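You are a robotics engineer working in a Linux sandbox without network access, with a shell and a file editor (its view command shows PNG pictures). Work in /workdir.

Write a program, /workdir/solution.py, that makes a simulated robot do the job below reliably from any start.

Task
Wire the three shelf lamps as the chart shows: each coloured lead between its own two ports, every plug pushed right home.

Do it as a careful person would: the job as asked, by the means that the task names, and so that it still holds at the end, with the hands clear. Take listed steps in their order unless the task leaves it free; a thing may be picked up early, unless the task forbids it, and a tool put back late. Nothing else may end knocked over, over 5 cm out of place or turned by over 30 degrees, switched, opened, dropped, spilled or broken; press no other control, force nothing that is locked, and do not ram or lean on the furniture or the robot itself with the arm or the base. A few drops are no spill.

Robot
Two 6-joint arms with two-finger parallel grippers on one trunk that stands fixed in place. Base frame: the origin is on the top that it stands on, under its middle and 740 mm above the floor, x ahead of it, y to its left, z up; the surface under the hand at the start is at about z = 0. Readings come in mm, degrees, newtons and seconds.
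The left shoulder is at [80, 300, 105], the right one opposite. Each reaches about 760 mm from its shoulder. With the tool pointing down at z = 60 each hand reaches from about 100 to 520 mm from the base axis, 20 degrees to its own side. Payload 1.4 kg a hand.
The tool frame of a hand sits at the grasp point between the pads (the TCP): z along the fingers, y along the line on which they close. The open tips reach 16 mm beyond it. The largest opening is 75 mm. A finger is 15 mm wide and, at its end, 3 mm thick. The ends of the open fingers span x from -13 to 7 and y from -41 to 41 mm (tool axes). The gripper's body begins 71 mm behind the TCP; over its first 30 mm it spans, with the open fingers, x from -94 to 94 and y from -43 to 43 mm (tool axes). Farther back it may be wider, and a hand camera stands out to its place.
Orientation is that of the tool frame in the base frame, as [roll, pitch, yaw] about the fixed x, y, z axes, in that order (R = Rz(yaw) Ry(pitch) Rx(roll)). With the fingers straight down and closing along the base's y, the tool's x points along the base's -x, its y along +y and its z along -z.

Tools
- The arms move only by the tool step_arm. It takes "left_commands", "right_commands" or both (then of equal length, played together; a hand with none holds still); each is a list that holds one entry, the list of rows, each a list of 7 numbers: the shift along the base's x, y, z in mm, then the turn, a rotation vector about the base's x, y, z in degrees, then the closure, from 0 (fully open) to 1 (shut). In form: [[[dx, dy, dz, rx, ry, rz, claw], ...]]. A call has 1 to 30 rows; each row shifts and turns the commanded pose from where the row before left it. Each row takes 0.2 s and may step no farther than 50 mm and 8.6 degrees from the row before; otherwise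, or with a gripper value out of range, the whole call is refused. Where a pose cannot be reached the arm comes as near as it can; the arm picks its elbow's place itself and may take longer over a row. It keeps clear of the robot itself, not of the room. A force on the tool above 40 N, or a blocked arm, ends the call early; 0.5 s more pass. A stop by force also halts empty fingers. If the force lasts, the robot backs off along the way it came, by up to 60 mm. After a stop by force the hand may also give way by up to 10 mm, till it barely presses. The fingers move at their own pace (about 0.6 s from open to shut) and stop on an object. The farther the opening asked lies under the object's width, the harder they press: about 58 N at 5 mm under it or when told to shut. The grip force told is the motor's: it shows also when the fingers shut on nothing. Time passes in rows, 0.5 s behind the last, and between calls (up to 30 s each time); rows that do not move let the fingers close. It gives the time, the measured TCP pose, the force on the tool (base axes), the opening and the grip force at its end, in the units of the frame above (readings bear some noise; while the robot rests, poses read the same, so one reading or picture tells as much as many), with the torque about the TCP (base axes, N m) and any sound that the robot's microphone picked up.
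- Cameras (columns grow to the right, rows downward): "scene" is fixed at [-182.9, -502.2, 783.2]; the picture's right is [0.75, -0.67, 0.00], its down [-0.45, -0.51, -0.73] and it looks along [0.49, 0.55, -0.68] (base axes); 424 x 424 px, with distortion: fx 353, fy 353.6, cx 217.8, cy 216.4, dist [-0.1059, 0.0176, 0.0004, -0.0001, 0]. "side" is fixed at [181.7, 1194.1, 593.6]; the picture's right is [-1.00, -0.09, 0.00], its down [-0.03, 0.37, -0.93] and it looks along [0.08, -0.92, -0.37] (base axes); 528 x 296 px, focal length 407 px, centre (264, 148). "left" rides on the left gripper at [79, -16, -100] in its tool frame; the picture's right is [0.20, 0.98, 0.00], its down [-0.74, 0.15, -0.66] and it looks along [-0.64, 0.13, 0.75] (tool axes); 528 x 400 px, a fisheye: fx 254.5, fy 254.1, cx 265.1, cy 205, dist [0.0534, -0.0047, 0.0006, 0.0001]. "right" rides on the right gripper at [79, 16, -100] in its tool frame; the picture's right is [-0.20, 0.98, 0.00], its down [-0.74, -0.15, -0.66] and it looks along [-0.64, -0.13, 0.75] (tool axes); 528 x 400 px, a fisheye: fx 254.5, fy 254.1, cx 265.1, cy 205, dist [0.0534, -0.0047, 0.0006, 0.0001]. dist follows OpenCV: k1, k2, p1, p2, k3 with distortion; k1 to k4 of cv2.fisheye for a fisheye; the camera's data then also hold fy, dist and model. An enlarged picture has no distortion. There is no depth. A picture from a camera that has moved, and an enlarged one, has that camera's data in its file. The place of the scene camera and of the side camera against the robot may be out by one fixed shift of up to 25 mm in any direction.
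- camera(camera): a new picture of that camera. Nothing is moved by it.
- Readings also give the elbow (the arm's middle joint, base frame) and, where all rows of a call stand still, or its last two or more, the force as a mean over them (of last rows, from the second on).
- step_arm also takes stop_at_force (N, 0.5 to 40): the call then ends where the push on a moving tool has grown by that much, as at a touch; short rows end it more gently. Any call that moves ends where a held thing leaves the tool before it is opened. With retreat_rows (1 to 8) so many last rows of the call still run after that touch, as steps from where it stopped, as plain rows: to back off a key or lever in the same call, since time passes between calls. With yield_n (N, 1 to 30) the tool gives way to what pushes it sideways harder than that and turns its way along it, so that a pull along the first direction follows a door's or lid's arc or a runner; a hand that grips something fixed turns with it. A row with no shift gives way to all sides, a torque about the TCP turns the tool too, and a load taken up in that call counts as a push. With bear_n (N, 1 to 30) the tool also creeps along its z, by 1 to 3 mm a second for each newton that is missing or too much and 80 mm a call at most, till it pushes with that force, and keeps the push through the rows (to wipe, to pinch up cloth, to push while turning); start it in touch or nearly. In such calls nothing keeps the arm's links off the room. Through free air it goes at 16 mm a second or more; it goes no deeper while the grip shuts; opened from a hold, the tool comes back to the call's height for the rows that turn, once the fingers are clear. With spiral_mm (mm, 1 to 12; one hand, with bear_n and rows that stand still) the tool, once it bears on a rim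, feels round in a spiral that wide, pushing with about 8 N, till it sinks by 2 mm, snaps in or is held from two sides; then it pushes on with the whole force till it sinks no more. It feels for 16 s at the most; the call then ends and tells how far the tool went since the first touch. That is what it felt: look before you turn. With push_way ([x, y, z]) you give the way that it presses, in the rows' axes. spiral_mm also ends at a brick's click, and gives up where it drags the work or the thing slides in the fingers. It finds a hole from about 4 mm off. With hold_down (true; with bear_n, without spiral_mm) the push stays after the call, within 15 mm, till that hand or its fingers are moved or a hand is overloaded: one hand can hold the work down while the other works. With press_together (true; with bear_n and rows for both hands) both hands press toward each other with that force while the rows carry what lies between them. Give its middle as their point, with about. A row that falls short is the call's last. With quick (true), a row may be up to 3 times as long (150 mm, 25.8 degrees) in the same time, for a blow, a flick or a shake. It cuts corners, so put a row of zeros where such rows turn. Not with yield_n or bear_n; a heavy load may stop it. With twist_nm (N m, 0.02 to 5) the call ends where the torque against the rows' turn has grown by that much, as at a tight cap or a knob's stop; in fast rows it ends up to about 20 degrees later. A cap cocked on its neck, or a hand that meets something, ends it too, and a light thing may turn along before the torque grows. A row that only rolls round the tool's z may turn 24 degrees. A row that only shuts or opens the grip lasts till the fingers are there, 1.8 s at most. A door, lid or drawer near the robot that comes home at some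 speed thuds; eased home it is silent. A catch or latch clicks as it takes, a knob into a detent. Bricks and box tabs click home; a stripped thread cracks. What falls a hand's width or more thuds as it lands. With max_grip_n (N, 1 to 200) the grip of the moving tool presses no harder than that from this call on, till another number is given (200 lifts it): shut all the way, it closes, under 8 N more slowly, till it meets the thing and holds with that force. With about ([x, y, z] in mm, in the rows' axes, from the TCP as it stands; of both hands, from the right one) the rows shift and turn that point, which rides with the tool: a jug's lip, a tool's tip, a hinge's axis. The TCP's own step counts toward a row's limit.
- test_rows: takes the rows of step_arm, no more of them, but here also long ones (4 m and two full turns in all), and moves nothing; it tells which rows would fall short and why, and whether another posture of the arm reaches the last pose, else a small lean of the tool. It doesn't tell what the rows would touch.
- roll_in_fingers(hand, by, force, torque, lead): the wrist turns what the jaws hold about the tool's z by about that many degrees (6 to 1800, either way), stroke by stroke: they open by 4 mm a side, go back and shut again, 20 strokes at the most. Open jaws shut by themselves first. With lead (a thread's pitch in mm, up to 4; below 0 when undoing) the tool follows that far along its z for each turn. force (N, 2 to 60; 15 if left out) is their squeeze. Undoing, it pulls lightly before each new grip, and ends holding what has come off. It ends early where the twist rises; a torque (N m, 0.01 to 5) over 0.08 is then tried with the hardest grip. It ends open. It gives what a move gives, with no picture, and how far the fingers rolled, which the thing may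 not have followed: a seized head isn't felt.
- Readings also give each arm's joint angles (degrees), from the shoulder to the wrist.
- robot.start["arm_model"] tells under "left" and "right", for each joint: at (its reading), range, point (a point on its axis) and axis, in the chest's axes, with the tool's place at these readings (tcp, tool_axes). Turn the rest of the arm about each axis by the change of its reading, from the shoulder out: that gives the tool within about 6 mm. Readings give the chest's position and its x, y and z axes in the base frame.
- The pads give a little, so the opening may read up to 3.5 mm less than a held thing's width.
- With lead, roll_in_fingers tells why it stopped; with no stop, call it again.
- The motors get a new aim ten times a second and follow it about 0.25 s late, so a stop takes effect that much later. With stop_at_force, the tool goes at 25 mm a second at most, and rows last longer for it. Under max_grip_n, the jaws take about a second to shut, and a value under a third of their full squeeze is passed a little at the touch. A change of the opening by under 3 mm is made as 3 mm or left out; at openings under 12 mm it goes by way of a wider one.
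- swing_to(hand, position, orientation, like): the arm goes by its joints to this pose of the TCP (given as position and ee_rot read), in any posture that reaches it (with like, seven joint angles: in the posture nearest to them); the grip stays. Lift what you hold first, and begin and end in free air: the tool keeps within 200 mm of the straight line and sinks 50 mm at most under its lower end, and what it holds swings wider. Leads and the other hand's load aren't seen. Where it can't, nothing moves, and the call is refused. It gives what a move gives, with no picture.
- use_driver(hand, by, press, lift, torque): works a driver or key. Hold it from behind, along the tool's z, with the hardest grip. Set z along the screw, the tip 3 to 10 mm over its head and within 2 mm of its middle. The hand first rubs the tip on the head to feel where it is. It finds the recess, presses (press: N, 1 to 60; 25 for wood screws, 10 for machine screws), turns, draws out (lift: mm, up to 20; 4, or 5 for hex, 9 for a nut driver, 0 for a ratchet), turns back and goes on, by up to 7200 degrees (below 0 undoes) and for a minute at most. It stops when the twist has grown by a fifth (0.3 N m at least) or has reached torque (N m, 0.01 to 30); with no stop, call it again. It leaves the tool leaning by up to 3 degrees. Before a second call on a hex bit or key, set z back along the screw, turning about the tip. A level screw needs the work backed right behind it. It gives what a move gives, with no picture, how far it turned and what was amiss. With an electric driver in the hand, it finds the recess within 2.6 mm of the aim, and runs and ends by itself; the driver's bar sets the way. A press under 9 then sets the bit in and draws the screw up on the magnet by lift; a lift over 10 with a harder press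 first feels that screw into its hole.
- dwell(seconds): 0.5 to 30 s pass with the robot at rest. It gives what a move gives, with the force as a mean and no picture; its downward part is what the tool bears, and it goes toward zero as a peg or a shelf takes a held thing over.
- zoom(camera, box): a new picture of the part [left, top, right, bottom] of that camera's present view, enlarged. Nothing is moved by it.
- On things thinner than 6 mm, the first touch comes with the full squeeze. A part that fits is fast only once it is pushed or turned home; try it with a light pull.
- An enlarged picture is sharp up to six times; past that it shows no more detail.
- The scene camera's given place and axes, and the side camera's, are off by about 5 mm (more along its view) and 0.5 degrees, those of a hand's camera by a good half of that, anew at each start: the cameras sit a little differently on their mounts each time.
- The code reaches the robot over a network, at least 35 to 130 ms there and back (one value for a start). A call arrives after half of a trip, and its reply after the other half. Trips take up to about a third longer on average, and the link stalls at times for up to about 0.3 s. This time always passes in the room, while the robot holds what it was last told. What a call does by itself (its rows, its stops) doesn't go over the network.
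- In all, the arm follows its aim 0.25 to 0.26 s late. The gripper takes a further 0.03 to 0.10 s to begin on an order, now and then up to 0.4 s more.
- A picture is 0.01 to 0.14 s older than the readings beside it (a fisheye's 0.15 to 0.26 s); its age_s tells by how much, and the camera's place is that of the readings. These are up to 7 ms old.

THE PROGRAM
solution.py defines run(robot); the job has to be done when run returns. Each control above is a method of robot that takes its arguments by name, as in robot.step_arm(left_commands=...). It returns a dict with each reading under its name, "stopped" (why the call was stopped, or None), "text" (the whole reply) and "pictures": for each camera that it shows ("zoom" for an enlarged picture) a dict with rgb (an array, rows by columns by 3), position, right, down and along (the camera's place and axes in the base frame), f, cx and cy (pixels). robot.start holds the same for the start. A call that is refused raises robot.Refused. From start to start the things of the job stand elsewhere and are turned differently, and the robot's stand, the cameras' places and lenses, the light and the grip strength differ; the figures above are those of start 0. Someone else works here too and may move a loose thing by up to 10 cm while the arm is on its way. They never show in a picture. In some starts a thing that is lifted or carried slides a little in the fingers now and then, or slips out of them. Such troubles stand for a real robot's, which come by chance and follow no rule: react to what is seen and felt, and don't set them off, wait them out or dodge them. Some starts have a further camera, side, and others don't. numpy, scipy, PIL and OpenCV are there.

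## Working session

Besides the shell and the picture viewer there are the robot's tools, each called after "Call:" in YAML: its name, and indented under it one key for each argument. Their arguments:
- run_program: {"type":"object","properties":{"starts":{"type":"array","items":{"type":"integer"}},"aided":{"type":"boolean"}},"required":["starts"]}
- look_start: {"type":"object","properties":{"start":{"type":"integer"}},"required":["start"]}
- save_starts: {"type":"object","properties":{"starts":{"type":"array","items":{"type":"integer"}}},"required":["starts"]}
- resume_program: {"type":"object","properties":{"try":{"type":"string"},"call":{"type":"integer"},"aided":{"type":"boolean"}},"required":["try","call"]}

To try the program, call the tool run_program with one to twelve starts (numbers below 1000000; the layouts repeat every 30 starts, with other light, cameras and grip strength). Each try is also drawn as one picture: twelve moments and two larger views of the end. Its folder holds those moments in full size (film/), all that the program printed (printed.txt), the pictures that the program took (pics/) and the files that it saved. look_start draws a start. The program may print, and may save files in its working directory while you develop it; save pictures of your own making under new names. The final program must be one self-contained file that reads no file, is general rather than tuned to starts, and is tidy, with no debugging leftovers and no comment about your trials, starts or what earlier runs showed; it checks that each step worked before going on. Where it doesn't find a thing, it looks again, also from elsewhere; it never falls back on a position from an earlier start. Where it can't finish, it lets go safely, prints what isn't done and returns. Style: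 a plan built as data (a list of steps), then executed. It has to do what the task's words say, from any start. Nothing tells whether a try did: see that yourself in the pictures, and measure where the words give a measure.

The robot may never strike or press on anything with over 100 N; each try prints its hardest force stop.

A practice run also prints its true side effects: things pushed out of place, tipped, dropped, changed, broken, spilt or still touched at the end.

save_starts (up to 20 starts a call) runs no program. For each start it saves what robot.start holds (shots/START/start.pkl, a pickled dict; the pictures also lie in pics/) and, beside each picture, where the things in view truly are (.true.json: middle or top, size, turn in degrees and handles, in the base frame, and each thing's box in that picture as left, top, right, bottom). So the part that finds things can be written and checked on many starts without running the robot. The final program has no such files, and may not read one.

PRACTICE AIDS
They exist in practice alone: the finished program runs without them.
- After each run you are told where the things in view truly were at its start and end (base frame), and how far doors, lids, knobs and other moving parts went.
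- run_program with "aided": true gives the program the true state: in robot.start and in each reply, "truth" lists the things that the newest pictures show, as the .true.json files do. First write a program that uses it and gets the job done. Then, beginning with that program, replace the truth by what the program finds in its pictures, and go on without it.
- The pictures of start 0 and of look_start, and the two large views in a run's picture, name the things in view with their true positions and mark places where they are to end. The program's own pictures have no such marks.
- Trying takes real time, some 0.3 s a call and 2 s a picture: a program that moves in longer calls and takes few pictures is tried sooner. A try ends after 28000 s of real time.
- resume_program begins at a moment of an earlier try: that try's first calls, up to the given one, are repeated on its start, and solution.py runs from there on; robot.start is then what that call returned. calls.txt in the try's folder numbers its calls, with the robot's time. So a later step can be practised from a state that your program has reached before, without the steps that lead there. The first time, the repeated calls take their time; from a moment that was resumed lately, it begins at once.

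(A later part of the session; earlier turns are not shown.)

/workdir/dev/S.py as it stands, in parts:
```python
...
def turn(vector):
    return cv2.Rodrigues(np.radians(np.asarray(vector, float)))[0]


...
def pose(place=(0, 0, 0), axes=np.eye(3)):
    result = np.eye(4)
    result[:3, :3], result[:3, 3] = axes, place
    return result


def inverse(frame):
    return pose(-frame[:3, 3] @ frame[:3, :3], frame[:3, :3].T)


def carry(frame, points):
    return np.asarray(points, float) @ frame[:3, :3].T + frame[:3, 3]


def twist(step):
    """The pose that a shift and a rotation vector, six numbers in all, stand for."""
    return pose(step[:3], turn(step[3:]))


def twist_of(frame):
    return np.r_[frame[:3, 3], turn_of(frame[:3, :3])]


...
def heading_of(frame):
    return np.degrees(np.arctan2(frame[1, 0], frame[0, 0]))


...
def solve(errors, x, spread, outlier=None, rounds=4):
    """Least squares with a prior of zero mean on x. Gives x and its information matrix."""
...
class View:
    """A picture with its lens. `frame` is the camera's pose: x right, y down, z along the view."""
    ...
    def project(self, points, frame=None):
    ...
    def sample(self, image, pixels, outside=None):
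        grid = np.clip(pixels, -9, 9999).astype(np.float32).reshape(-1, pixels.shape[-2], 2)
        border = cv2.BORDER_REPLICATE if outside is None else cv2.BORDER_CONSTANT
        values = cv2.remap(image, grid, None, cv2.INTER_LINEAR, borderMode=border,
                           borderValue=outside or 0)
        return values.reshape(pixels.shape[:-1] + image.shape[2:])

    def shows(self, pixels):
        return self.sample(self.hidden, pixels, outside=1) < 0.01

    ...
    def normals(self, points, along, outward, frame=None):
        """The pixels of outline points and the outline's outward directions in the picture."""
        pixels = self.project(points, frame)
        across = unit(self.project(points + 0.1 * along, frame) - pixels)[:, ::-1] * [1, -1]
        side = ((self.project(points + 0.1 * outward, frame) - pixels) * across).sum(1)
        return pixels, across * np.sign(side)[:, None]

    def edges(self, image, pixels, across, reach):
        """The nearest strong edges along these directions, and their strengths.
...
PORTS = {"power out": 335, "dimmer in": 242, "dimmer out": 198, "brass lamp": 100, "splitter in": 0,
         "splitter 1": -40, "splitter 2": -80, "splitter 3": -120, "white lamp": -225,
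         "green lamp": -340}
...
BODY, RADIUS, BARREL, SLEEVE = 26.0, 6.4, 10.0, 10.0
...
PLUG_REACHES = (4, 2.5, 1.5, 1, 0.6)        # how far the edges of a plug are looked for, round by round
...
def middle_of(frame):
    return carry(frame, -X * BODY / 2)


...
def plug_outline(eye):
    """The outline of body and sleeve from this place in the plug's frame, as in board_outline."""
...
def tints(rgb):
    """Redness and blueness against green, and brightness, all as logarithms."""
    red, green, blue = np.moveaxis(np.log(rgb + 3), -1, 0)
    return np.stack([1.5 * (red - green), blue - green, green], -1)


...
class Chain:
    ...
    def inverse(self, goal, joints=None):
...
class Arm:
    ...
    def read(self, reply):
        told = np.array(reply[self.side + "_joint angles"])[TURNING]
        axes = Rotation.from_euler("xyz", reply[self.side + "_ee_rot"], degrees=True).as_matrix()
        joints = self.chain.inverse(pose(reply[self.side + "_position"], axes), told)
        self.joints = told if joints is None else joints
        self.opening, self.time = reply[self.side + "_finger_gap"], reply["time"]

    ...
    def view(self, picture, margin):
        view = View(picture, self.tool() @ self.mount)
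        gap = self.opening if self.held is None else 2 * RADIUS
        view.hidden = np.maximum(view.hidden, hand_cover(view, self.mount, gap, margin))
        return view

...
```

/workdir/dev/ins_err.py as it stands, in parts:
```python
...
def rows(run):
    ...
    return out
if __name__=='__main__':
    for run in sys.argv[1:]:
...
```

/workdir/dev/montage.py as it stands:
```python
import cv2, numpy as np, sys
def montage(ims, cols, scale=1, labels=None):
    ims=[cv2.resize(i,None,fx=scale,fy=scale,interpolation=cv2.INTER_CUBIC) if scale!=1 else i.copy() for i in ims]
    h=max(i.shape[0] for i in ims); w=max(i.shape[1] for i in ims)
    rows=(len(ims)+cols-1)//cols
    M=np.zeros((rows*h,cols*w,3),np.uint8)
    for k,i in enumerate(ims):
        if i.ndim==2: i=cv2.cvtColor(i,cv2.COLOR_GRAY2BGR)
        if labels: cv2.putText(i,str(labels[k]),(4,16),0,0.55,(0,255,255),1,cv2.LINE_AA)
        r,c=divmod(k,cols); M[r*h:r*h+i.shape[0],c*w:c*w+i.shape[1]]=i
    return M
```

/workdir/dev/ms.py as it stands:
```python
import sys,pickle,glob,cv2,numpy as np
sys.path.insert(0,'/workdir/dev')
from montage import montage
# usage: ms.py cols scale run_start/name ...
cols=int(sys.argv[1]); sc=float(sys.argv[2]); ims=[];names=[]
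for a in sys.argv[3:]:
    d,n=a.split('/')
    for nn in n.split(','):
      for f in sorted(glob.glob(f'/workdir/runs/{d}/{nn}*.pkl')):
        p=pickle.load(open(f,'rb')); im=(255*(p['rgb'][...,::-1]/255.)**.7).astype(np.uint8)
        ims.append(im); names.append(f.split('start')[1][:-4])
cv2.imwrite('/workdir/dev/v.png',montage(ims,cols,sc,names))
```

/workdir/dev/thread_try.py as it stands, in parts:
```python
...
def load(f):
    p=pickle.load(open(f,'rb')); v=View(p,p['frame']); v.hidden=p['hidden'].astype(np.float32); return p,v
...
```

```bash
cd /workdir/dev; cat > ins_stat.py <<'E'
import glob,pickle
from ins_err import *
A=[]
for run in sorted(glob.glob('../runs/03[0156]_*')+glob.glob('../runs/040_*')):
    prev=None
    for c in rows(run):
        c['run']=run[8:]; c['holes']=int(c['fix'].split()[-1]) if 'None' not in c['fix'] else -1
        c['port']=min(PORTS,key=lambda p:abs(PORTS[p]-c['mid'][1]))
        c['first']=prev is None or prev['snap'] or prev['port']!=c['port']; prev=c; A.append(c)
pickle.dump(A,open('ins_stat.pkl','wb'))
for h in (-1,0,1,2,3):
    B=[c for c in A if c['first'] and min(c['holes'],3)==h]
    if B:
        E=np.array([c['err'] for c in B if c['err'] is not None and np.abs(c['err']).max()<15])
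        print('holes',h,len(B),'fail',sum(not c['snap'] for c in B),'rock',sum(c['snap'] and c['n']>1 for c in B),'mean',E.mean(0),'sd',E.std(0))
for c in A:
    if c['first'] and (not c['snap']): print(c['run'],c['pic'],c['side'][0],c['colour'][:3],c['port'],c['err'],'line',c['line'],'touch',c['touch'],c['fix'])
E
python ins_stat.py
```

```text
holes 0 86 fail 6 rock 3 mean [-2.   0.4  0.5] sd [1.8 0.7 0.8]
holes 1 162 fail 5 rock 4 mean [-1.8  0.   0.3] sd [1.7 0.5 0.8]
holes 2 143 fail 4 rock 1 mean [-2.2 -0.2  0.5] sd [1.4 0.5 1.1]
holes 3 140 fail 7 rock 1 mean [-2.6  0.   0.5] sd [1.2 0.4 0.7]
030_start10800 079h l blu splitter in [-3.1 -0.1  0.8] line [-2.6 -1.4  1.3] touch [-4.9 -0.4  3.8]  [ 1.1 -2.1 -0.4 -0.6 -0.4 -0. ] 0.69 1
030_start13202 027h r ora splitter 3 [-2.2  0.6  0.5] line [-1.4  0.6  1.1] touch [-5.2  1.3  1. ]  [ 0.2 -1.2  0.2 -0.4  0.6 -0.1] 0.8 4
030_start3615 057h r yel white lamp [-2.   1.   0.5] line [-3.7 -0.1 -0.5] touch [-5.9  0.7 -2.3]  [-3.5 -0.6  0.2 -0.7  0.6  0.1] 0.74 1
030_start7218 037h l red power out [-0.1  0.4 -0.8] line [-3.1  0.8 -0.2] touch [-7.8  0.4 -4.6]  [-1.1  1.9  1.3 -0.5  0.1  0. ] 0.85 2
030_start9625 081h r bla splitter 2 [-4.9  0.8  2.4] line [-1.9 -0.3  0.9] touch [-2.8 -1.2 -0.7]  [-1.  -1.1  0.5 -0.3  0.5 -0.1] 0.82 2
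036_start257374 043h r bla splitter 2 [-3.   0.5  0.7] line [-3.8  0.1 -1. ] touch [-2.7  0.2 -0.1]  [-0.5  0.1  0.3  0.  -0.  -0.2] 0.79 3
036_start259826 035h l blu splitter in [-1.5 -0.6  0.4] line [-3.3 -0.1  0.1] touch [-5.1 -0.4 -0.8]  [ 0.2 -0.4  0.8  0.  -0.3  0.2] 0.69 3
036_start476102 017h r ora green lamp [-4.8  1.1  4.2] line [-3.6  0.3 -0.1] touch [-2.1 -1.9  0.6]  [-0.9  2.1 -0.1 -0.1  0.4 -0.2] 0.8 1
036_start652977 131h l bla splitter 2 [-3.   0.3  0.4] line [-2.5 -0.3 -1.5] touch [-4.3  0.2  4. ]  [-0.1 -2.7 -1.9 -0.7 -0.4  0.1] 0.71 0
036_start65998 065h l blu dimmer out [-3.7 -0.8  1.3] line [-3.6 -0.7 -0.8] touch [-4.2 -0.4 -1.9]  [ 0.5 -1.1  0.5 -0.5 -0.1 -0.2] 0.8 1
036_start65998 082h l bla brass lamp [-9.4  0.3 11.4] line [-3.7 -0.4  0.6] touch [1.3 1.  2.3]  [-0.  -2.3 -0.7 -0.6 -0.5 -0.2] 0.67 2
040_start126270 060h l bla splitter 2 [-3.  -0.6  1.3] line [-2.6  0.3 -0.4] touch [-4.7  0.6  2.6]  [ 0.7  0.8  0.   0.2 -0.4  0.2] 0.75 3
040_start142849 052h l bla splitter 2 [-0.6 -0.4  0.6] line [-3.2 -0.6  0.8] touch [-6.2  4.8 -3.3]  [-1.3 -0.2 -1.7  0.2 -0.1  0.1] 0.67 3
040_start180570 061h l bla splitter 2 [-3.   0.3  6.8] line [-3.9  0.7 -2.7] touch [-4.8 -0.1  3.6]  [-0.3 -0.5 -0.8 -0.2 -0.1  0.2] 0.68 3
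040_start180570 100h r yel white lamp [-1.6  0.9 -0.1] line [-2.6 -0.1 -0.8] touch [-5.9  0.4 -3.2]  [-5.6  1.8 -2.2 -0.1  1.2  0.3] 0.68 0
040_start548589 035h l red power out [-1.6 -0.3 -0.3] line [-5.3 -0.5 -0.9] touch [-5.9  0.1 -2.1]  [-0.2  2.3 -1.3 -0.1  0.3  0.2] 0.78 2
040_start697528 056h l blu splitter in [-2.3 -0.4 -0.1] line [-2.7 -0.9  0.5] touch [-4.7 -0.5 -0.8]  [ 0.4 -1.2  0.2 -0.3 -0.3  0. ] 0.65 3
040_start697528 103h r yel white lamp [-3.4  1.3  2.5] line [-3.3 -0.8  0.2] touch [-4.7 -1.7 -1.6]  [-4.4  3.  -2.2  0.3  1.6  0.4] 0.74 0
040_start697528 151h r bla splitter 2 [-1.   0.7  2.2] line [-3.8 -0.4 -0.8] touch [-5.2 -2.2 -2.1]  [-1.4 -1.8  1.4 -0.5  0.2 -0.1] 0.8 0
040_start815317 105h r yel splitter 1 [-4.  -2.7 -3.6] line [-2.6  0.7  0.7] touch [-2.4 -2.9  0.2]  [-0.2 -1.2  1.6 -0.2  0.4 -0.1] 0.79 1
040_start815317 142h r yel white lamp [ 7.   0.3 -2.6] line [-4.6 -0.6  0.6] touch [-11.   -1.9  -2.3]  [-7.9  2.5 -5.7 -0.   2.5  0.3] 0.7 0
040_start838772 137h r yel white lamp [ 2.3  1.  -3.2] line [-3.7 -0.8  0.1] touch [-7.  -2.6 -1.6]  [-4.9  0.5 -2.4 -0.2  2.   0.4] 0.78 0
```

```bash
cd /workdir; python dev/ms.py 3 1 040_start697528/102w,150w,055w 040_start815317/141w,104w 040_start697528/081w
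```

```text
(no output)
```

View /workdir/dev/v.png

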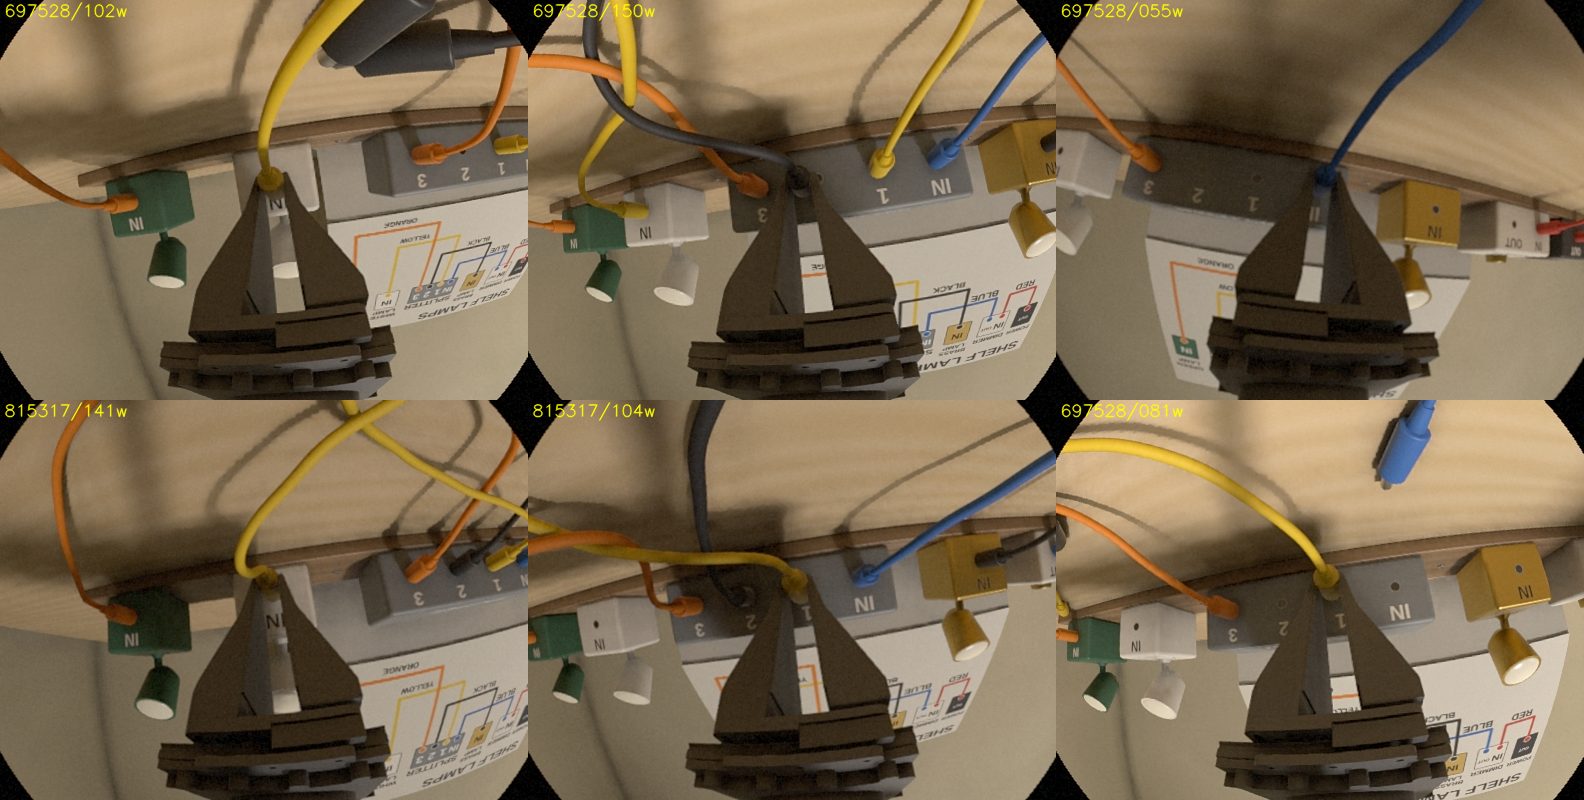

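```bash
cd /workdir/dev; python - <<'E'
import glob,re
for run in sorted(glob.glob('../runs/02[6-9]_*')+glob.glob('../runs/03[0156]_*')+glob.glob('../runs/040_*')):
    L=[l for l in open(run+'/log.txt').read().split('\n') if '  pressed' in l or '  touch' in l or '==' in l or 'stopped in' in l]
    for i,l in enumerate(L):
        if '  touch' in l and i+1<len(L) and 'pressed' in L[i+1] and 'False' in L[i+1]:
            rest=[]
            for m in L[i+2:i+4]:
                if 'touch' in m or '==' in m: break
                rest.append('40N' if '40 N' in m else 'blocked' if 'blocked' in m else m.split(']')[1])
            print(run[8:].replace('_start','_'),'touch',l.split('[')[1].split()[0],'after',L[i+1].split('[')[1].split()[0],*rest)
E
```

```text
026_0 touch -3. after -5. blocked  True 5 25
026_2 touch -3.4 after -5.8 blocked  False 5 25
026_2 touch -1.9 after -4.6 blocked  False 5 25
026_2 touch -2. after -4.5 blocked  False 5 25
026_2 touch -5.9 after -8.3
026_3 touch -10.8 after -13.8
026_4 touch -3.6 after -6. blocked  False 5 25
026_4 touch -3.3 after -4.8  False 5 25
026_5 touch -1.9 after -3.7 blocked  True 5 25
027_12 touch -2.9 after -2.1 blocked  True 5 25
027_14 touch -2. after 0.3 blocked  True 5 25
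029_58 touch -1.6 after -1.7 blocked  True 5 25
030_10800 touch -4.9 after -6.6
030_13202 touch -5.2 after -7.3
030_9625 touch -2.8 after -3.9  False 5 25 blocked
030_9625 touch -1.4 after -2.6  False 5 25 blocked
030_9625 touch -2.7 after -3.8  False 5 25
030_9625 touch -1.9 after -3.  False 5 25
030_9625 touch -1.1 after -2.5  False 5 25  False 0 32
035_266107 touch -3.2 after 0.2 blocked  True 5 25
035_266107 touch -3. after -1.8 blocked  True 5 25
036_257374 touch -2.7 after -5.1 blocked  False 5 25
036_259826 touch -5.1 after -7.6
036_259826 touch -5.1 after -7.6
036_259826 touch -5. after -7.5
036_472733 touch -3.5 after -5.4 blocked  True 5 25
036_652977 touch -3.5 after -5.4 blocked  True 5 25
036_652977 touch -4.3 after -6.5 blocked  False 5 25
036_652977 touch -2.8 after -5.1 blocked  False 5 25
036_65998 touch 3.1 after 0.7 blocked  False 5 25
040_103372 touch -3.9 after -5.8 blocked  True 5 25
040_126270 touch -4.7 after -6.6
040_142849 touch -6.2 after -8.6
040_142849 touch -3.1 after -5.7 blocked  False 5 25
040_180570 touch -4.8 after -7.1
040_180570 touch -6.6 after -8.4
040_697528 touch -4.7 after -7.
040_697528 touch -4.4 after -6.4 blocked  False 5 25
040_697528 touch -4.4 after -6.6
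040_697528 touch -4.7 after -6. 40N  False 5 25
040_697528 touch -2.3 after -4.2 40N  False 5 25
040_697528 touch -1.8 after -3.5 40N  False 5 25
040_697528 touch -5.2 after -6.9
040_697528 touch -3.3 after -5. 40N  False 5 25
040_697528 touch -4.2 after -5.9  False 5 25
040_697528 touch -4.4 after -2.8  True 5 25
040_815317 touch -2.4 after -1.8  False 5 25
040_815317 touch 1.1 after -0.7  False 5 25
040_838772 touch -7. after -8.4
040_838772 touch -8.4 after -10.4
```

```bash
cd /workdir/dev; cat > hshow.py <<'E'
import sys,pickle,numpy as np,cv2
from S import *
ims=[]
for a in sys.argv[1:]:
    p=pickle.load(open('../runs/'+a+'.pkl','rb')); v=View(p,p['frame'])
    im=np.ascontiguousarray((255*(p['rgb'][...,::-1]/255.)**.55).astype(np.uint8))
    cam=inverse(p['plug'])@v.frame; pts,_,_=plug_outline(cam[:3,3])
    for q in v.project(np.vstack([pts,[[10,0,0]]]),cam): cv2.circle(im,tuple(q.round().astype(int)),1,(0,255,0),-1)
    t=p['truth']; t=t['things'] if isinstance(t,dict) else t
    mid=middle_of(p['plug'])
    o=min((o for o in t if 'plug' in o['name'] and p['colour'] in o['name']),key=lambda o:-o['centre'][2]+abs(o['centre'][0]-403))
    print(a,'heading',round(heading_of(p['plug']),1),'pitch',round(np.degrees(np.arcsin(p['plug'][2,0])),1),{k:o[k] for k in o if k not in('name','box')})
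    im=cv2.resize(im,(400,400)); cv2.putText(im,a[9:],(3,14),0,.5,(255,255,255),1); ims.append(im)
while len(ims)%4: ims.append(0*ims[0])
cv2.imwrite('v.png',np.vstack([np.hstack(ims[i:i+4]) for i in range(0,len(ims),4)]))
E
python hshow.py 040_start697528/056h 040_start697528/125h 036_start259826/035h 040_start697528/103h 040_start697528/151h 040_start815317/105h 040_start815317/142h 040_start838772/137h
```

```text
040_start697528/056h heading 0.9 pitch 1.2 {'centre': [405.0, 76.0, 38.0], 'size': [13.0, 13.0, 46.0], 'yaw': -89.0, 'tilt': 92, 'foot_top_z': [30.0, 46.0]}
040_start697528/125h heading 0.5 pitch 0.3 {'centre': [401.0, 75.0, 39.0], 'size': [13.0, 13.0, 46.0], 'yaw': -89.0, 'tilt': 91, 'foot_top_z': [32.0, 47.0]}
036_start259826/035h heading 0.2 pitch -0.8 {'centre': [398.0, 25.0, 38.0], 'size': [13.0, 13.0, 46.0], 'yaw': -90.0, 'tilt': 90, 'foot_top_z': [30.0, 46.0]}
040_start697528/103h heading 0.6 pitch 0.4 {'centre': [403.0, -149.0, 39.0], 'size': [13.0, 13.0, 46.0], 'yaw': -88.0, 'tilt': 107, 'foot_top_z': [26.0, 53.0]}
040_start697528/151h heading -2.7 pitch -9.4 {'centre': [410.0, -12.0, 40.0], 'size': [13.0, 13.0, 46.0], 'yaw': -92.0, 'tilt': 92, 'foot_top_z': [32.0, 48.0]}
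040_start815317/105h heading 0.5 pitch 0.6 {'centre': [407.0, -18.0, 35.0], 'size': [13.0, 13.0, 46.0], 'yaw': -87.0, 'tilt': 106, 'foot_top_z': [22.0, 48.0]}
040_start815317/142h heading 1.9 pitch 0.1 {'centre': [410.0, -199.0, 36.0], 'size': [13.0, 13.0, 46.0], 'yaw': -88.0, 'tilt': 93, 'foot_top_z': [27.0, 46.0]}
040_start838772/137h heading -0.2 pitch 2.9 {'centre': [402.0, -101.0, 30.0], 'size': [13.0, 13.0, 46.0], 'yaw': -82.0, 'tilt': 105, 'foot_top_z': [16.0, 45.0]}
```

View /workdir/dev/v.png

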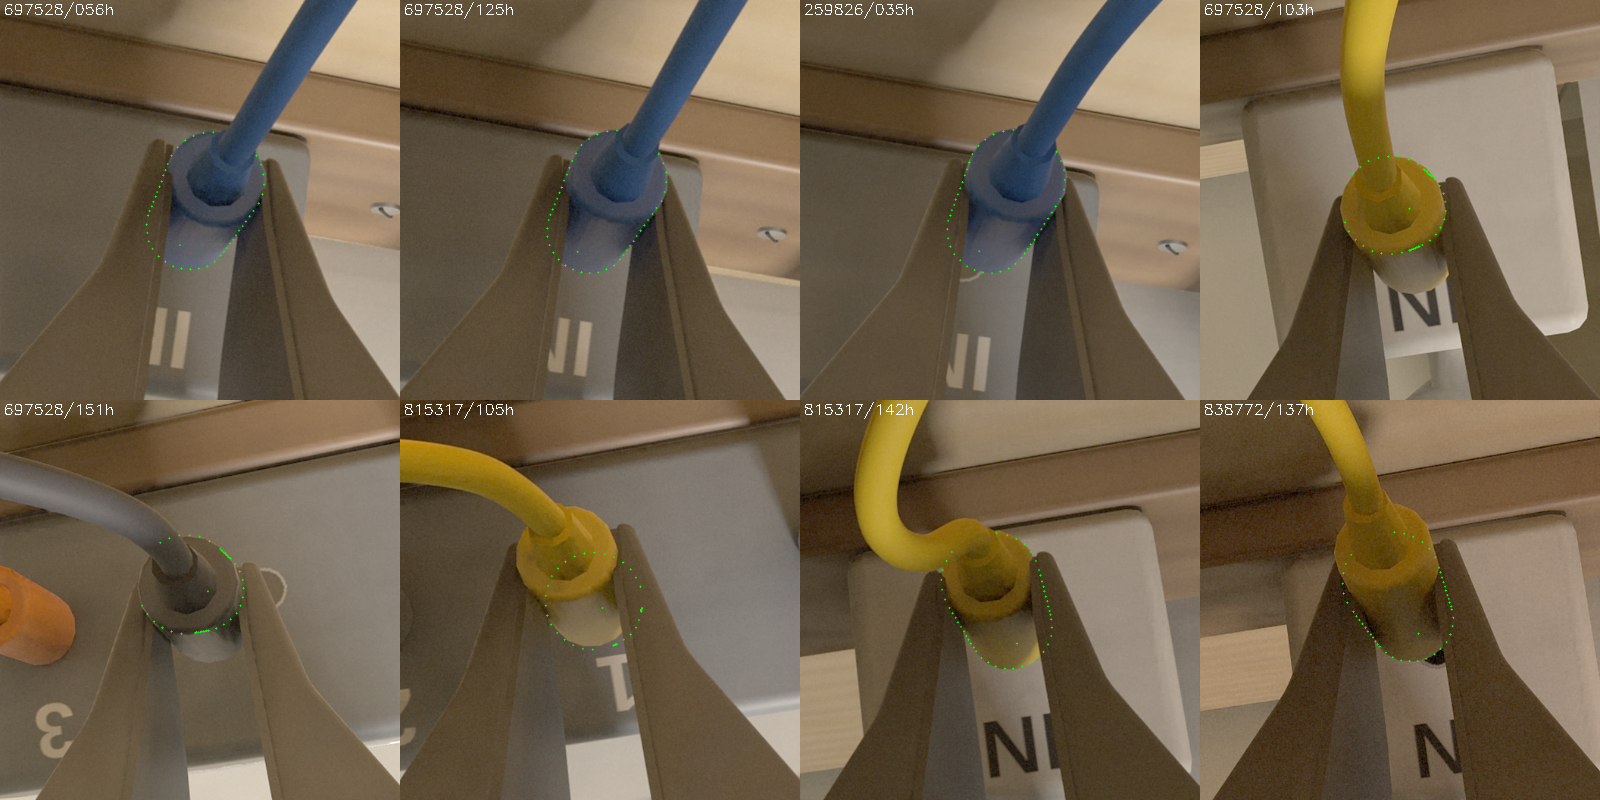

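```bash
cd /workdir/dev; for a in 697528:103h 697528:151h 815317:105h 815317:142h 838772:137h; do echo "-- $a"; grep -B14 -A1 "pic ${a#*:}" ../runs/040_start${a%:*}/log.txt | grep "pic ...[gh]\|between\|hold\|shut\|draw" | cut -c1-110; done; python hshow.py 040_start697528/{100g,101h,148g,149h} 040_start815317/{102g,103h,139g,140h} 040_start838772/{134g,135h}
```

```text
-- 697528:103h
  551 c309     pic 100g
  551 c309   between [ 1.7 -1.5 -0.2 -0.1  1.2 -1.3] 0.83
  553 c310   shut 11.5
  555 c312     pic 101h
  555 c312   hold [ 0.5 -0.7 -7.4 -0.  16.1 -0.6] 0.95 0
  561 c316     pic 103h
  561 c316   hold [ 0.7 -0.2 -0.2 -0.   0.4 -0.3] 0.95 0
-- 697528:151h
  890 c488     pic 148g
  890 c488   between [-1.3 -0.5  0.7  0.  -0.7  0.7] 0.76
  893 c489   shut 11.5
  894 c491     pic 149h
  894 c491   hold [-0.   0.4  0.5  0.  -0.5  1.7] 0.71 0
  903 c496     pic 151h
  903 c496   hold [-0.4 -0.9 -5.5 -0.2 12.3 -1.8] 0.91 -6
-- 815317:105h
  574 c329     pic 102g
  574 c329   between [-0.9 -1.3  0.5 -0.  -0.7 -7.5] 0.81
  577 c330   shut 11.2
  577 c330   draw out [ -2.9 -14.7  -0. ]
  579 c333     pic 103h
  579 c333   hold [ 2.2  1.5 -0.1 -0.3 15.2 -3.5] 0.75 0
  588 c338     pic 105h
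  588 c338   hold [ 2.  -0.4 -0.4  0.   0.5  0.3] 0.76 0
-- 815317:142h
  803 c458     pic 139g
  803 c458   between [ 1.1 -0.2  0.9 -0.  -1.6 -2.4] 0.8
  806 c459   shut 11.4
  807 c461     pic 140h
  807 c461   hold [-1.4 -0.6  0.2 -0.   1.9 -2. ] 1.0 0
  814 c466     pic 142h
  814 c466   hold [-0.6  0.4 -0.2  0.   1.4  0.4] 0.95 0
-- 838772:137h
  687 c392     pic 133g
  687 c392   between [-1.3 -2.9  0.1  0.   7.5  0.1] 0.92
  700 c397     pic 134g
  700 c397   between [-4.1 -0.6  0.7 -0.   1.   2.5] 0.94
  702 c398   shut 11.6
  702 c398   draw out [-12.3 -21.8   0. ]
  705 c401     pic 135h
  705 c401   hold [-0.1 -0.4 -0.  -0.1  6.9 -1.7] 0.94 0
  712 c405     pic 137h
  712 c405   hold [-1.   0.2  0.3  0.  -3.4 -0.2] 0.88 0
040_start697528/100g heading -9.9 pitch -1.2 {'centre': [427.0, 35.0, 34.0], 'size': [13.0, 13.0, 46.0], 'yaw': -90.0, 'tilt': 90, 'foot_top_z': [27.0, 41.0]}
040_start697528/101h heading -10.1 pitch -17.4 {'centre': [427.0, 35.0, 34.0], 'size': [13.0, 13.0, 46.0], 'yaw': -90.0, 'tilt': 90, 'foot_top_z': [27.0, 41.0]}
040_start697528/148g heading -45.4 pitch 0.7 {'centre': [427.0, 174.0, 33.0], 'size': [13.0, 13.0, 46.0], 'yaw': -88.0, 'tilt': 92, 'foot_top_z': [26.0, 41.0]}
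040_start697528/149h heading -44.3 pitch 1.3 {'centre': [427.0, 174.0, 33.0], 'size': [13.0, 13.0, 46.0], 'yaw': -88.0, 'tilt': 92, 'foot_top_z': [26.0, 41.0]}
040_start815317/102g heading -18.9 pitch 0.7 {'centre': [319.0, -140.0, 6.0], 'size': [13.0, 13.0, 46.0], 'yaw': -109.0, 'tilt': 90, 'foot_top_z': [-1.0, 14.0]}
040_start815317/103h heading -14.9 pitch -14.3 {'centre': [316.0, -154.0, 36.0], 'size': [13.0, 13.0, 46.0], 'yaw': -101.0, 'tilt': 90, 'foot_top_z': [29.0, 43.0]}
040_start815317/139g heading 7.2 pitch 1.6 {'centre': [427.0, -15.0, 34.0], 'size': [13.0, 13.0, 46.0], 'yaw': -90.0, 'tilt': 91, 'foot_top_z': [26.0, 41.0]}
040_start815317/140h heading 7.8 pitch -1.3 {'centre': [427.0, -15.0, 34.0], 'size': [13.0, 13.0, 46.0], 'yaw': -90.0, 'tilt': 91, 'foot_top_z': [27.0, 41.0]}
040_start838772/134g heading 63.0 pitch -8.5 {'centre': [427.0, 85.0, 34.0], 'size': [13.0, 13.0, 46.0], 'yaw': -89.0, 'tilt': 90, 'foot_top_z': [27.0, 41.0]}
040_start838772/135h heading 58.9 pitch -15.6 {'centre': [427.0, 85.0, 34.0], 'size': [13.0, 13.0, 46.0], 'yaw': -89.0, 'tilt': 90, 'foot_top_z': [27.0, 41.0]}
```

View /workdir/dev/v.png

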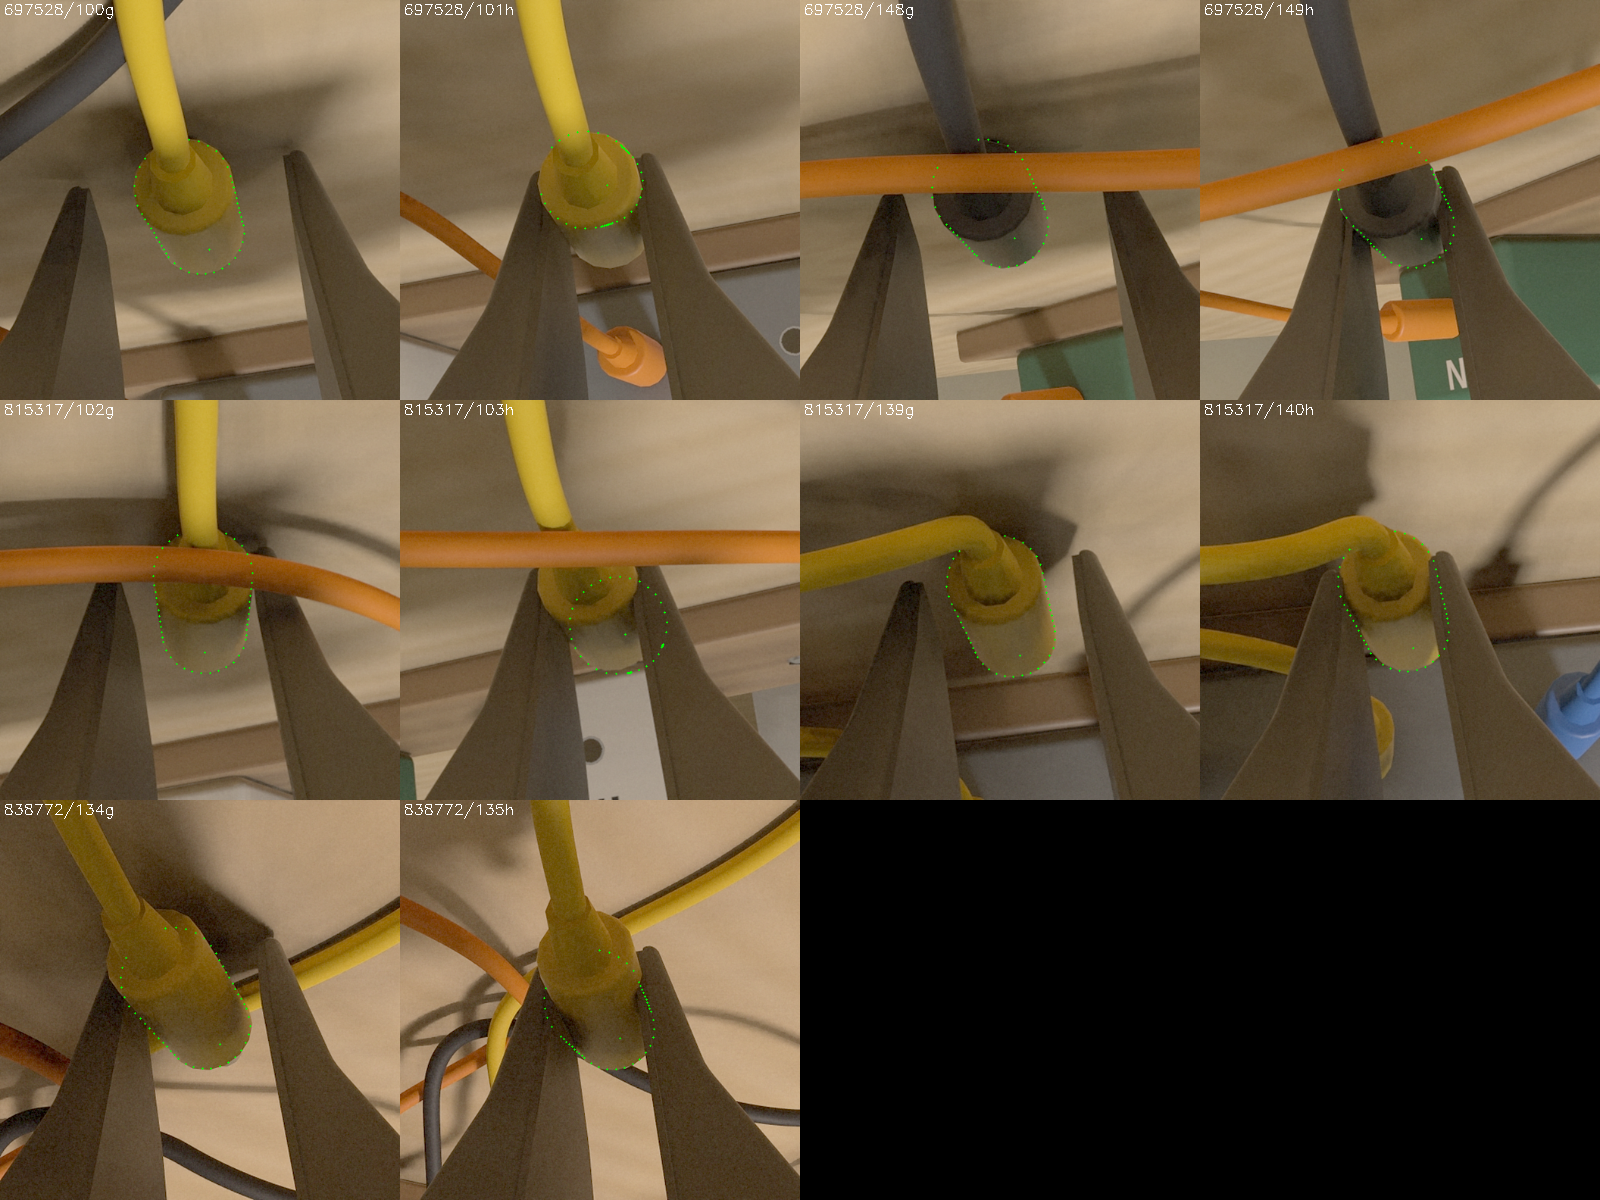

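```bash
cd /workdir/dev; cat > hold_set.py <<'E'
import glob,pickle,numpy as np
from S import *
A=[]
for run in sorted(glob.glob('../runs/02[6-9]_*')+glob.glob('../runs/03[0156]_*')+glob.glob('../runs/040_*')):
    items=[]
    for f in sorted(glob.glob(run+'/*[hg].pkl')):
        p=pickle.load(open(f,'rb')); t=p['truth']
        if not t: continue
        t=t['things'] if isinstance(t,dict) else t
        items.append((f,p['plug'],p['guess'],p['colour'],[o for o in t if 'plug' in o['name'] and p['colour'] in o['name']]))
    def cost(by): return np.median([min([np.linalg.norm(np.array(o['centre'])-[440.5,by,0]-middle_of(pl)) for o in P],default=99) for _,pl,_,_,P in items])
    if not items: continue
    by=min((-75,-25,25,75,125),key=cost)
    for f,pl,g,c,P in items:
        if not P: continue
        o=min(P,key=lambda o:np.linalg.norm(np.array(o['centre'])-[440.5,by,0]-middle_of(pl)))
        mid=np.array(o['centre'])-[440.5,by,0]
        if np.linalg.norm(mid-middle_of(pl))<20: A.append(dict(f=f,colour=c,mid=mid,pitch=o['tilt']-90,yaw=o['yaw'],est=pl,guess=g))
pickle.dump(A,open('hold_set.pkl','wb'))
pitch=lambda f:np.degrees(np.arcsin(f[2,0]))
for kind in 'gh':
    B=[a for a in A if a['f'][-5]==kind]
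    e=np.array([pitch(a['est'])-a['pitch'] for a in B]); g=np.array([pitch(a['guess'])-a['pitch'] for a in B])
    print(kind,len(B),'med',np.median(e),'>5',(abs(e)>5).sum(),'>8',(abs(e)>8).sum(),'| guess >8',(abs(g)>8).sum(),'guess ok, est bad',((abs(g)<5)&(abs(e)>8)).sum(),'guess bad, est ok',((abs(g)>8)&(abs(e)<5)).sum(),'both bad',((abs(g)>8)&(abs(e)>8)).sum())
    for a,x,y in zip(B,e,g):
        if kind=='h' and abs(x)>8 and abs(y)<6: print('   ',a['f'][8:],a['colour'],round(x),round(y))
E
python hold_set.py
```

```text
g 1018 med -0.010268402770941869 >5 55 >8 44 | guess >8 51 guess ok, est bad 7 guess bad, est ok 13 both bad 34
h 1806 med 0.12636287525533263 >5 82 >8 58 | guess >8 61 guess ok, est bad 11 guess bad, est ok 12 both bad 45
    026_start3/069h.pkl black -11 1
    028_start50/079h.pkl orange -18 0
    036_start380461/122h.pkl yellow 9 3
    036_start476102/015h.pkl orange -19 0
    040_start180570/063h.pkl black -15 -2
    040_start610321/049h.pkl black -13 -1
    040_start697528/095h.pkl yellow 17 2
    040_start697528/101h.pkl yellow -15 1
    040_start697528/151h.pkl black -11 1
    040_start815317/103h.pkl yellow -14 1
    040_start838772/016h.pkl orange 13 0
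```

```bash
cd /workdir/dev; cat > hold_var.py <<'E'
import sys,pickle,random,numpy as np,cv2,time
from S import *
from multiprocessing import Pool
pitch=lambda f:np.degrees(np.arcsin(f[2,0]))
def load(f):
    p=pickle.load(open(f,'rb')); v=View(p,p['frame']); v.hidden=p['hidden'].astype(np.float32); return p,v
def fit2(view, guess, colour, spread, reaches, anyw):
    x, share = np.zeros(6), 0
    image = view.img
    for reach in reaches:
        plug = guess @ twist(x)
        camera = inverse(plug) @ view.frame
        scale = view.scale(plug[:3, 3])
        inner = view.project(np.array([(along, side, 0) for along in np.linspace(-5, 5 - BODY, 6) for side in (-3, 0, 3)]), camera)
        points, along, outward = plug_outline(camera[:3, 3])
        pixels, across = view.normals(points, along, outward, camera)
        keep = view.shows(pixels)
        if keep.sum() < 8 or view.shows(inner).sum() < 3:
            return plug, 0, 0
        if anyw: unlike = image * np.float32([1,1,anyw])
        else:
            own = np.median(view.sample(image, inner)[view.shows(inner)], 0)
            unlike = np.linalg.norm((image - own) * [1, 1, 0.6 if colour == "black" else 0.1], axis=2).astype(np.float32)
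        points, across = points[keep], across[keep]
        found, strength = view.edges(unlike, pixels[keep], across, max(1.5, reach * scale))
        weight = (strength > 0.02) / (0.15 * scale + 0.3)
        def errors(step):
            return ((view.project(points, inverse(guess @ twist(step)) @ view.frame) - found) * across).sum(1) * weight
        x, _ = solve(errors, x, spread, outlier=1 + reach)
        share = np.mean((np.abs(errors(x)) < 2) & (weight > 0))
    eye=carry(inverse(guess@twist(x)),view.frame[:3,3])
    return guess @ twist(x), share, np.degrees(np.arctan2(np.hypot(*eye[1:]),-eye[0]-26))
def one(a):
    p,v=load(a['f']); guess=p['guess']; colour=p['colour']
    v.img=tints(cv2.GaussianBlur(v.rgb, (0, 0), 0.5 + v.scale(guess[:3, 3]) / 8))
    spread=(2, 0.5, 2, 0.01, 3, 1.2) if a['f'][-5]=='h' else (1.5, 3, 1, 0.01, 2.5, 5)
    doubt=3 if colour=='black' else 1; T=[]
    for k,((rise,tilt),reaches) in enumerate(product(((0, 0), (-3, 0), (2, 10), (4, 20), (0, -10)),(PLUG_REACHES[2:], PLUG_REACHES))):
        for anyw in (0,.3,.7):
            start = guess @ pose((-BODY / 2, 0, rise), turn(Y * tilt)) @ pose(X * BODY / 2)
            frame,share,ang=fit2(v,start,colour,np.divide(spread,(1,1,1,1,doubt,1)),reaches,anyw)
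            change = twist_of(pose(X * BODY / 2) @ inverse(guess) @ frame @ pose(-X * BODY / 2))
            T.append(dict(k=k,anyw=anyw,frame=frame,share=share,change=change,ang=ang))
    return dict(a,T=T)
if __name__=='__main__':
    A=pickle.load(open('hold_set.pkl','rb')); random.seed(1)
    odd=[a for a in A if abs(pitch(a['est'])-a['pitch'])>5 or abs(pitch(a['guess'])-a['pitch'])>5]
    rest=[a for a in A if not any(a is b for b in odd)]
    S_=[dict(a,odd=True) for a in odd]+[dict(a,odd=False) for a in random.sample(rest,250)]
    print(len(S_))
    with Pool(2) as P: R=P.map(one,S_,4)
    pickle.dump(R,open('hold_var.pkl','wb'))
E
time python hold_var.py
```

```text
449
real	3m56.572s
user	7m36.799s
sys	0m6.102s
```

```bash
cd /workdir/dev; cat > hold_pick.py <<'E'
import pickle,numpy as np
from S import *
R=pickle.load(open('hold_var.pkl','rb'))
pitch=lambda f:np.degrees(np.arcsin(f[2,0]))
def pick(a,ws,early=0.88,pen=0,tiltw=0.012,angpen=0,order=None):
    doubt=3 if a['colour']=='black' else 1; best=None
    T=[t for t in a['T'] if t['anyw'] in ws]
    if order: T=sorted(T,key=order)
    for t in T:
        s=t['share']-np.linalg.norm(t['change']*[.02,.01,.01,0,tiltw*doubt,.005])-pen*(t['anyw']>0)-angpen*(t['ang']<12)
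        if best is None or s>best[0]: best=(s,t)
        if s>early: break
    return best[1]['frame'] if best[1]['share']>.55 else a['guess']
def report(name,**k):
    out=[]
    for odd in (True,False):
        B=[a for a in R if a['odd']==odd]
        F=[pick(a,**k) for a in B]
        e=np.array([pitch(f)-a['pitch'] for f,a in zip(F,B)]); g=np.array([pitch(a['guess'])-a['pitch'] for a in B])
        tip=np.array([carry(f,X*10)[2]-(a['mid'][2]+23*np.sin(np.radians(a['pitch']))) for f,a in zip(F,B)])
        out.append(f"n={len(B)} >5:{(abs(e)>5).sum()} >8:{(abs(e)>8).sum()} spoilt:{((abs(g)<5)&(abs(e)>8)).sum()} mended:{((abs(g)>8)&(abs(e)<5)).sum()} sd {np.median(abs(e)):.2f} tipz {np.median(tip):.2f}+-{np.median(abs(tip-np.median(tip))):.2f}")
    print(f"{name:22s}",' | '.join(out))
report('current',ws=(0,))
report('any .3',ws=(.3,)); report('any .7',ws=(.7,))
for w in (.3,.7):
  for pen in (0,.05,.1): report(f'both {w} pen {pen}',ws=(0,w),pen=pen)
for ap in (.1,.2,.3):
    report(f'current ang {ap}',ws=(0,),angpen=ap); report(f'both .7 .05 ang {ap}',ws=(0,.7),pen=.05,angpen=ap)
report('current tilt .02',ws=(0,),tiltw=.02)
E
python hold_pick.py
```

```text
current                n=199 >5:125 >8:97 spoilt:12 mended:25 sd 7.90 tipz -0.66+-1.79 | n=250 >5:0 >8:0 spoilt:0 mended:0 sd 0.58 tipz -0.26+-0.49
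any .3                 n=199 >5:110 >8:85 spoilt:2 mended:25 sd 6.29 tipz -0.38+-1.79 | n=250 >5:3 >8:2 spoilt:2 mended:0 sd 0.52 tipz -0.25+-0.46
any .7                 n=199 >5:109 >8:89 spoilt:1 mended:25 sd 6.08 tipz -0.19+-1.75 | n=250 >5:1 >8:0 spoilt:0 mended:0 sd 0.50 tipz -0.22+-0.44
both 0.3 pen 0         n=199 >5:111 >8:87 spoilt:4 mended:24 sd 7.00 tipz -0.36+-1.64 | n=250 >5:1 >8:0 spoilt:0 mended:0 sd 0.52 tipz -0.26+-0.46
both 0.3 pen 0.05      n=199 >5:110 >8:84 spoilt:4 mended:26 sd 6.21 tipz -0.41+-1.59 | n=250 >5:1 >8:0 spoilt:0 mended:0 sd 0.52 tipz -0.24+-0.48
both 0.3 pen 0.1       n=199 >5:109 >8:86 spoilt:5 mended:26 sd 5.93 tipz -0.41+-1.51 | n=250 >5:0 >8:0 spoilt:0 mended:0 sd 0.52 tipz -0.24+-0.50
both 0.7 pen 0         n=199 >5:111 >8:91 spoilt:3 mended:24 sd 6.46 tipz -0.21+-1.71 | n=250 >5:1 >8:0 spoilt:0 mended:0 sd 0.50 tipz -0.28+-0.47
both 0.7 pen 0.05      n=199 >5:110 >8:93 spoilt:4 mended:24 sd 6.80 tipz -0.18+-1.46 | n=250 >5:0 >8:0 spoilt:0 mended:0 sd 0.50 tipz -0.28+-0.46
both 0.7 pen 0.1       n=199 >5:111 >8:89 spoilt:4 mended:26 sd 6.46 tipz -0.32+-1.46 | n=250 >5:0 >8:0 spoilt:0 mended:0 sd 0.51 tipz -0.27+-0.47
current ang 0.1        n=199 >5:116 >8:94 spoilt:8 mended:24 sd 7.44 tipz -0.38+-1.63 | n=250 >5:0 >8:0 spoilt:0 mended:0 sd 0.58 tipz -0.26+-0.49
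both .7 .05 ang 0.1    n=199 >5:111 >8:96 spoilt:4 mended:21 sd 7.44 tipz -0.07+-1.57 | n=250 >5:0 >8:0 spoilt:0 mended:0 sd 0.50 tipz -0.28+-0.46
current ang 0.2        n=199 >5:115 >8:94 spoilt:8 mended:24 sd 7.31 tipz -0.32+-1.58 | n=250 >5:0 >8:0 spoilt:0 mended:0 sd 0.58 tipz -0.26+-0.49
both .7 .05 ang 0.2    n=199 >5:114 >8:99 spoilt:3 mended:17 sd 7.93 tipz -0.01+-1.51 | n=250 >5:0 >8:0 spoilt:0 mended:0 sd 0.50 tipz -0.28+-0.46
current ang 0.3        n=199 >5:120 >8:99 spoilt:7 mended:17 sd 7.93 tipz -0.06+-1.55 | n=250 >5:0 >8:0 spoilt:0 mended:0 sd 0.58 tipz -0.26+-0.49
both .7 .05 ang 0.3    n=199 >5:112 >8:99 spoilt:3 mended:16 sd 7.93 tipz 0.05+-1.46 | n=250 >5:0 >8:0 spoilt:0 mended:0 sd 0.50 tipz -0.28+-0.46
current tilt .02       n=199 >5:116 >8:96 spoilt:4 mended:20 sd 7.79 tipz -0.32+-1.58 | n=250 >5:0 >8:0 spoilt:0 mended:0 sd 0.58 tipz -0.26+-0.50
```

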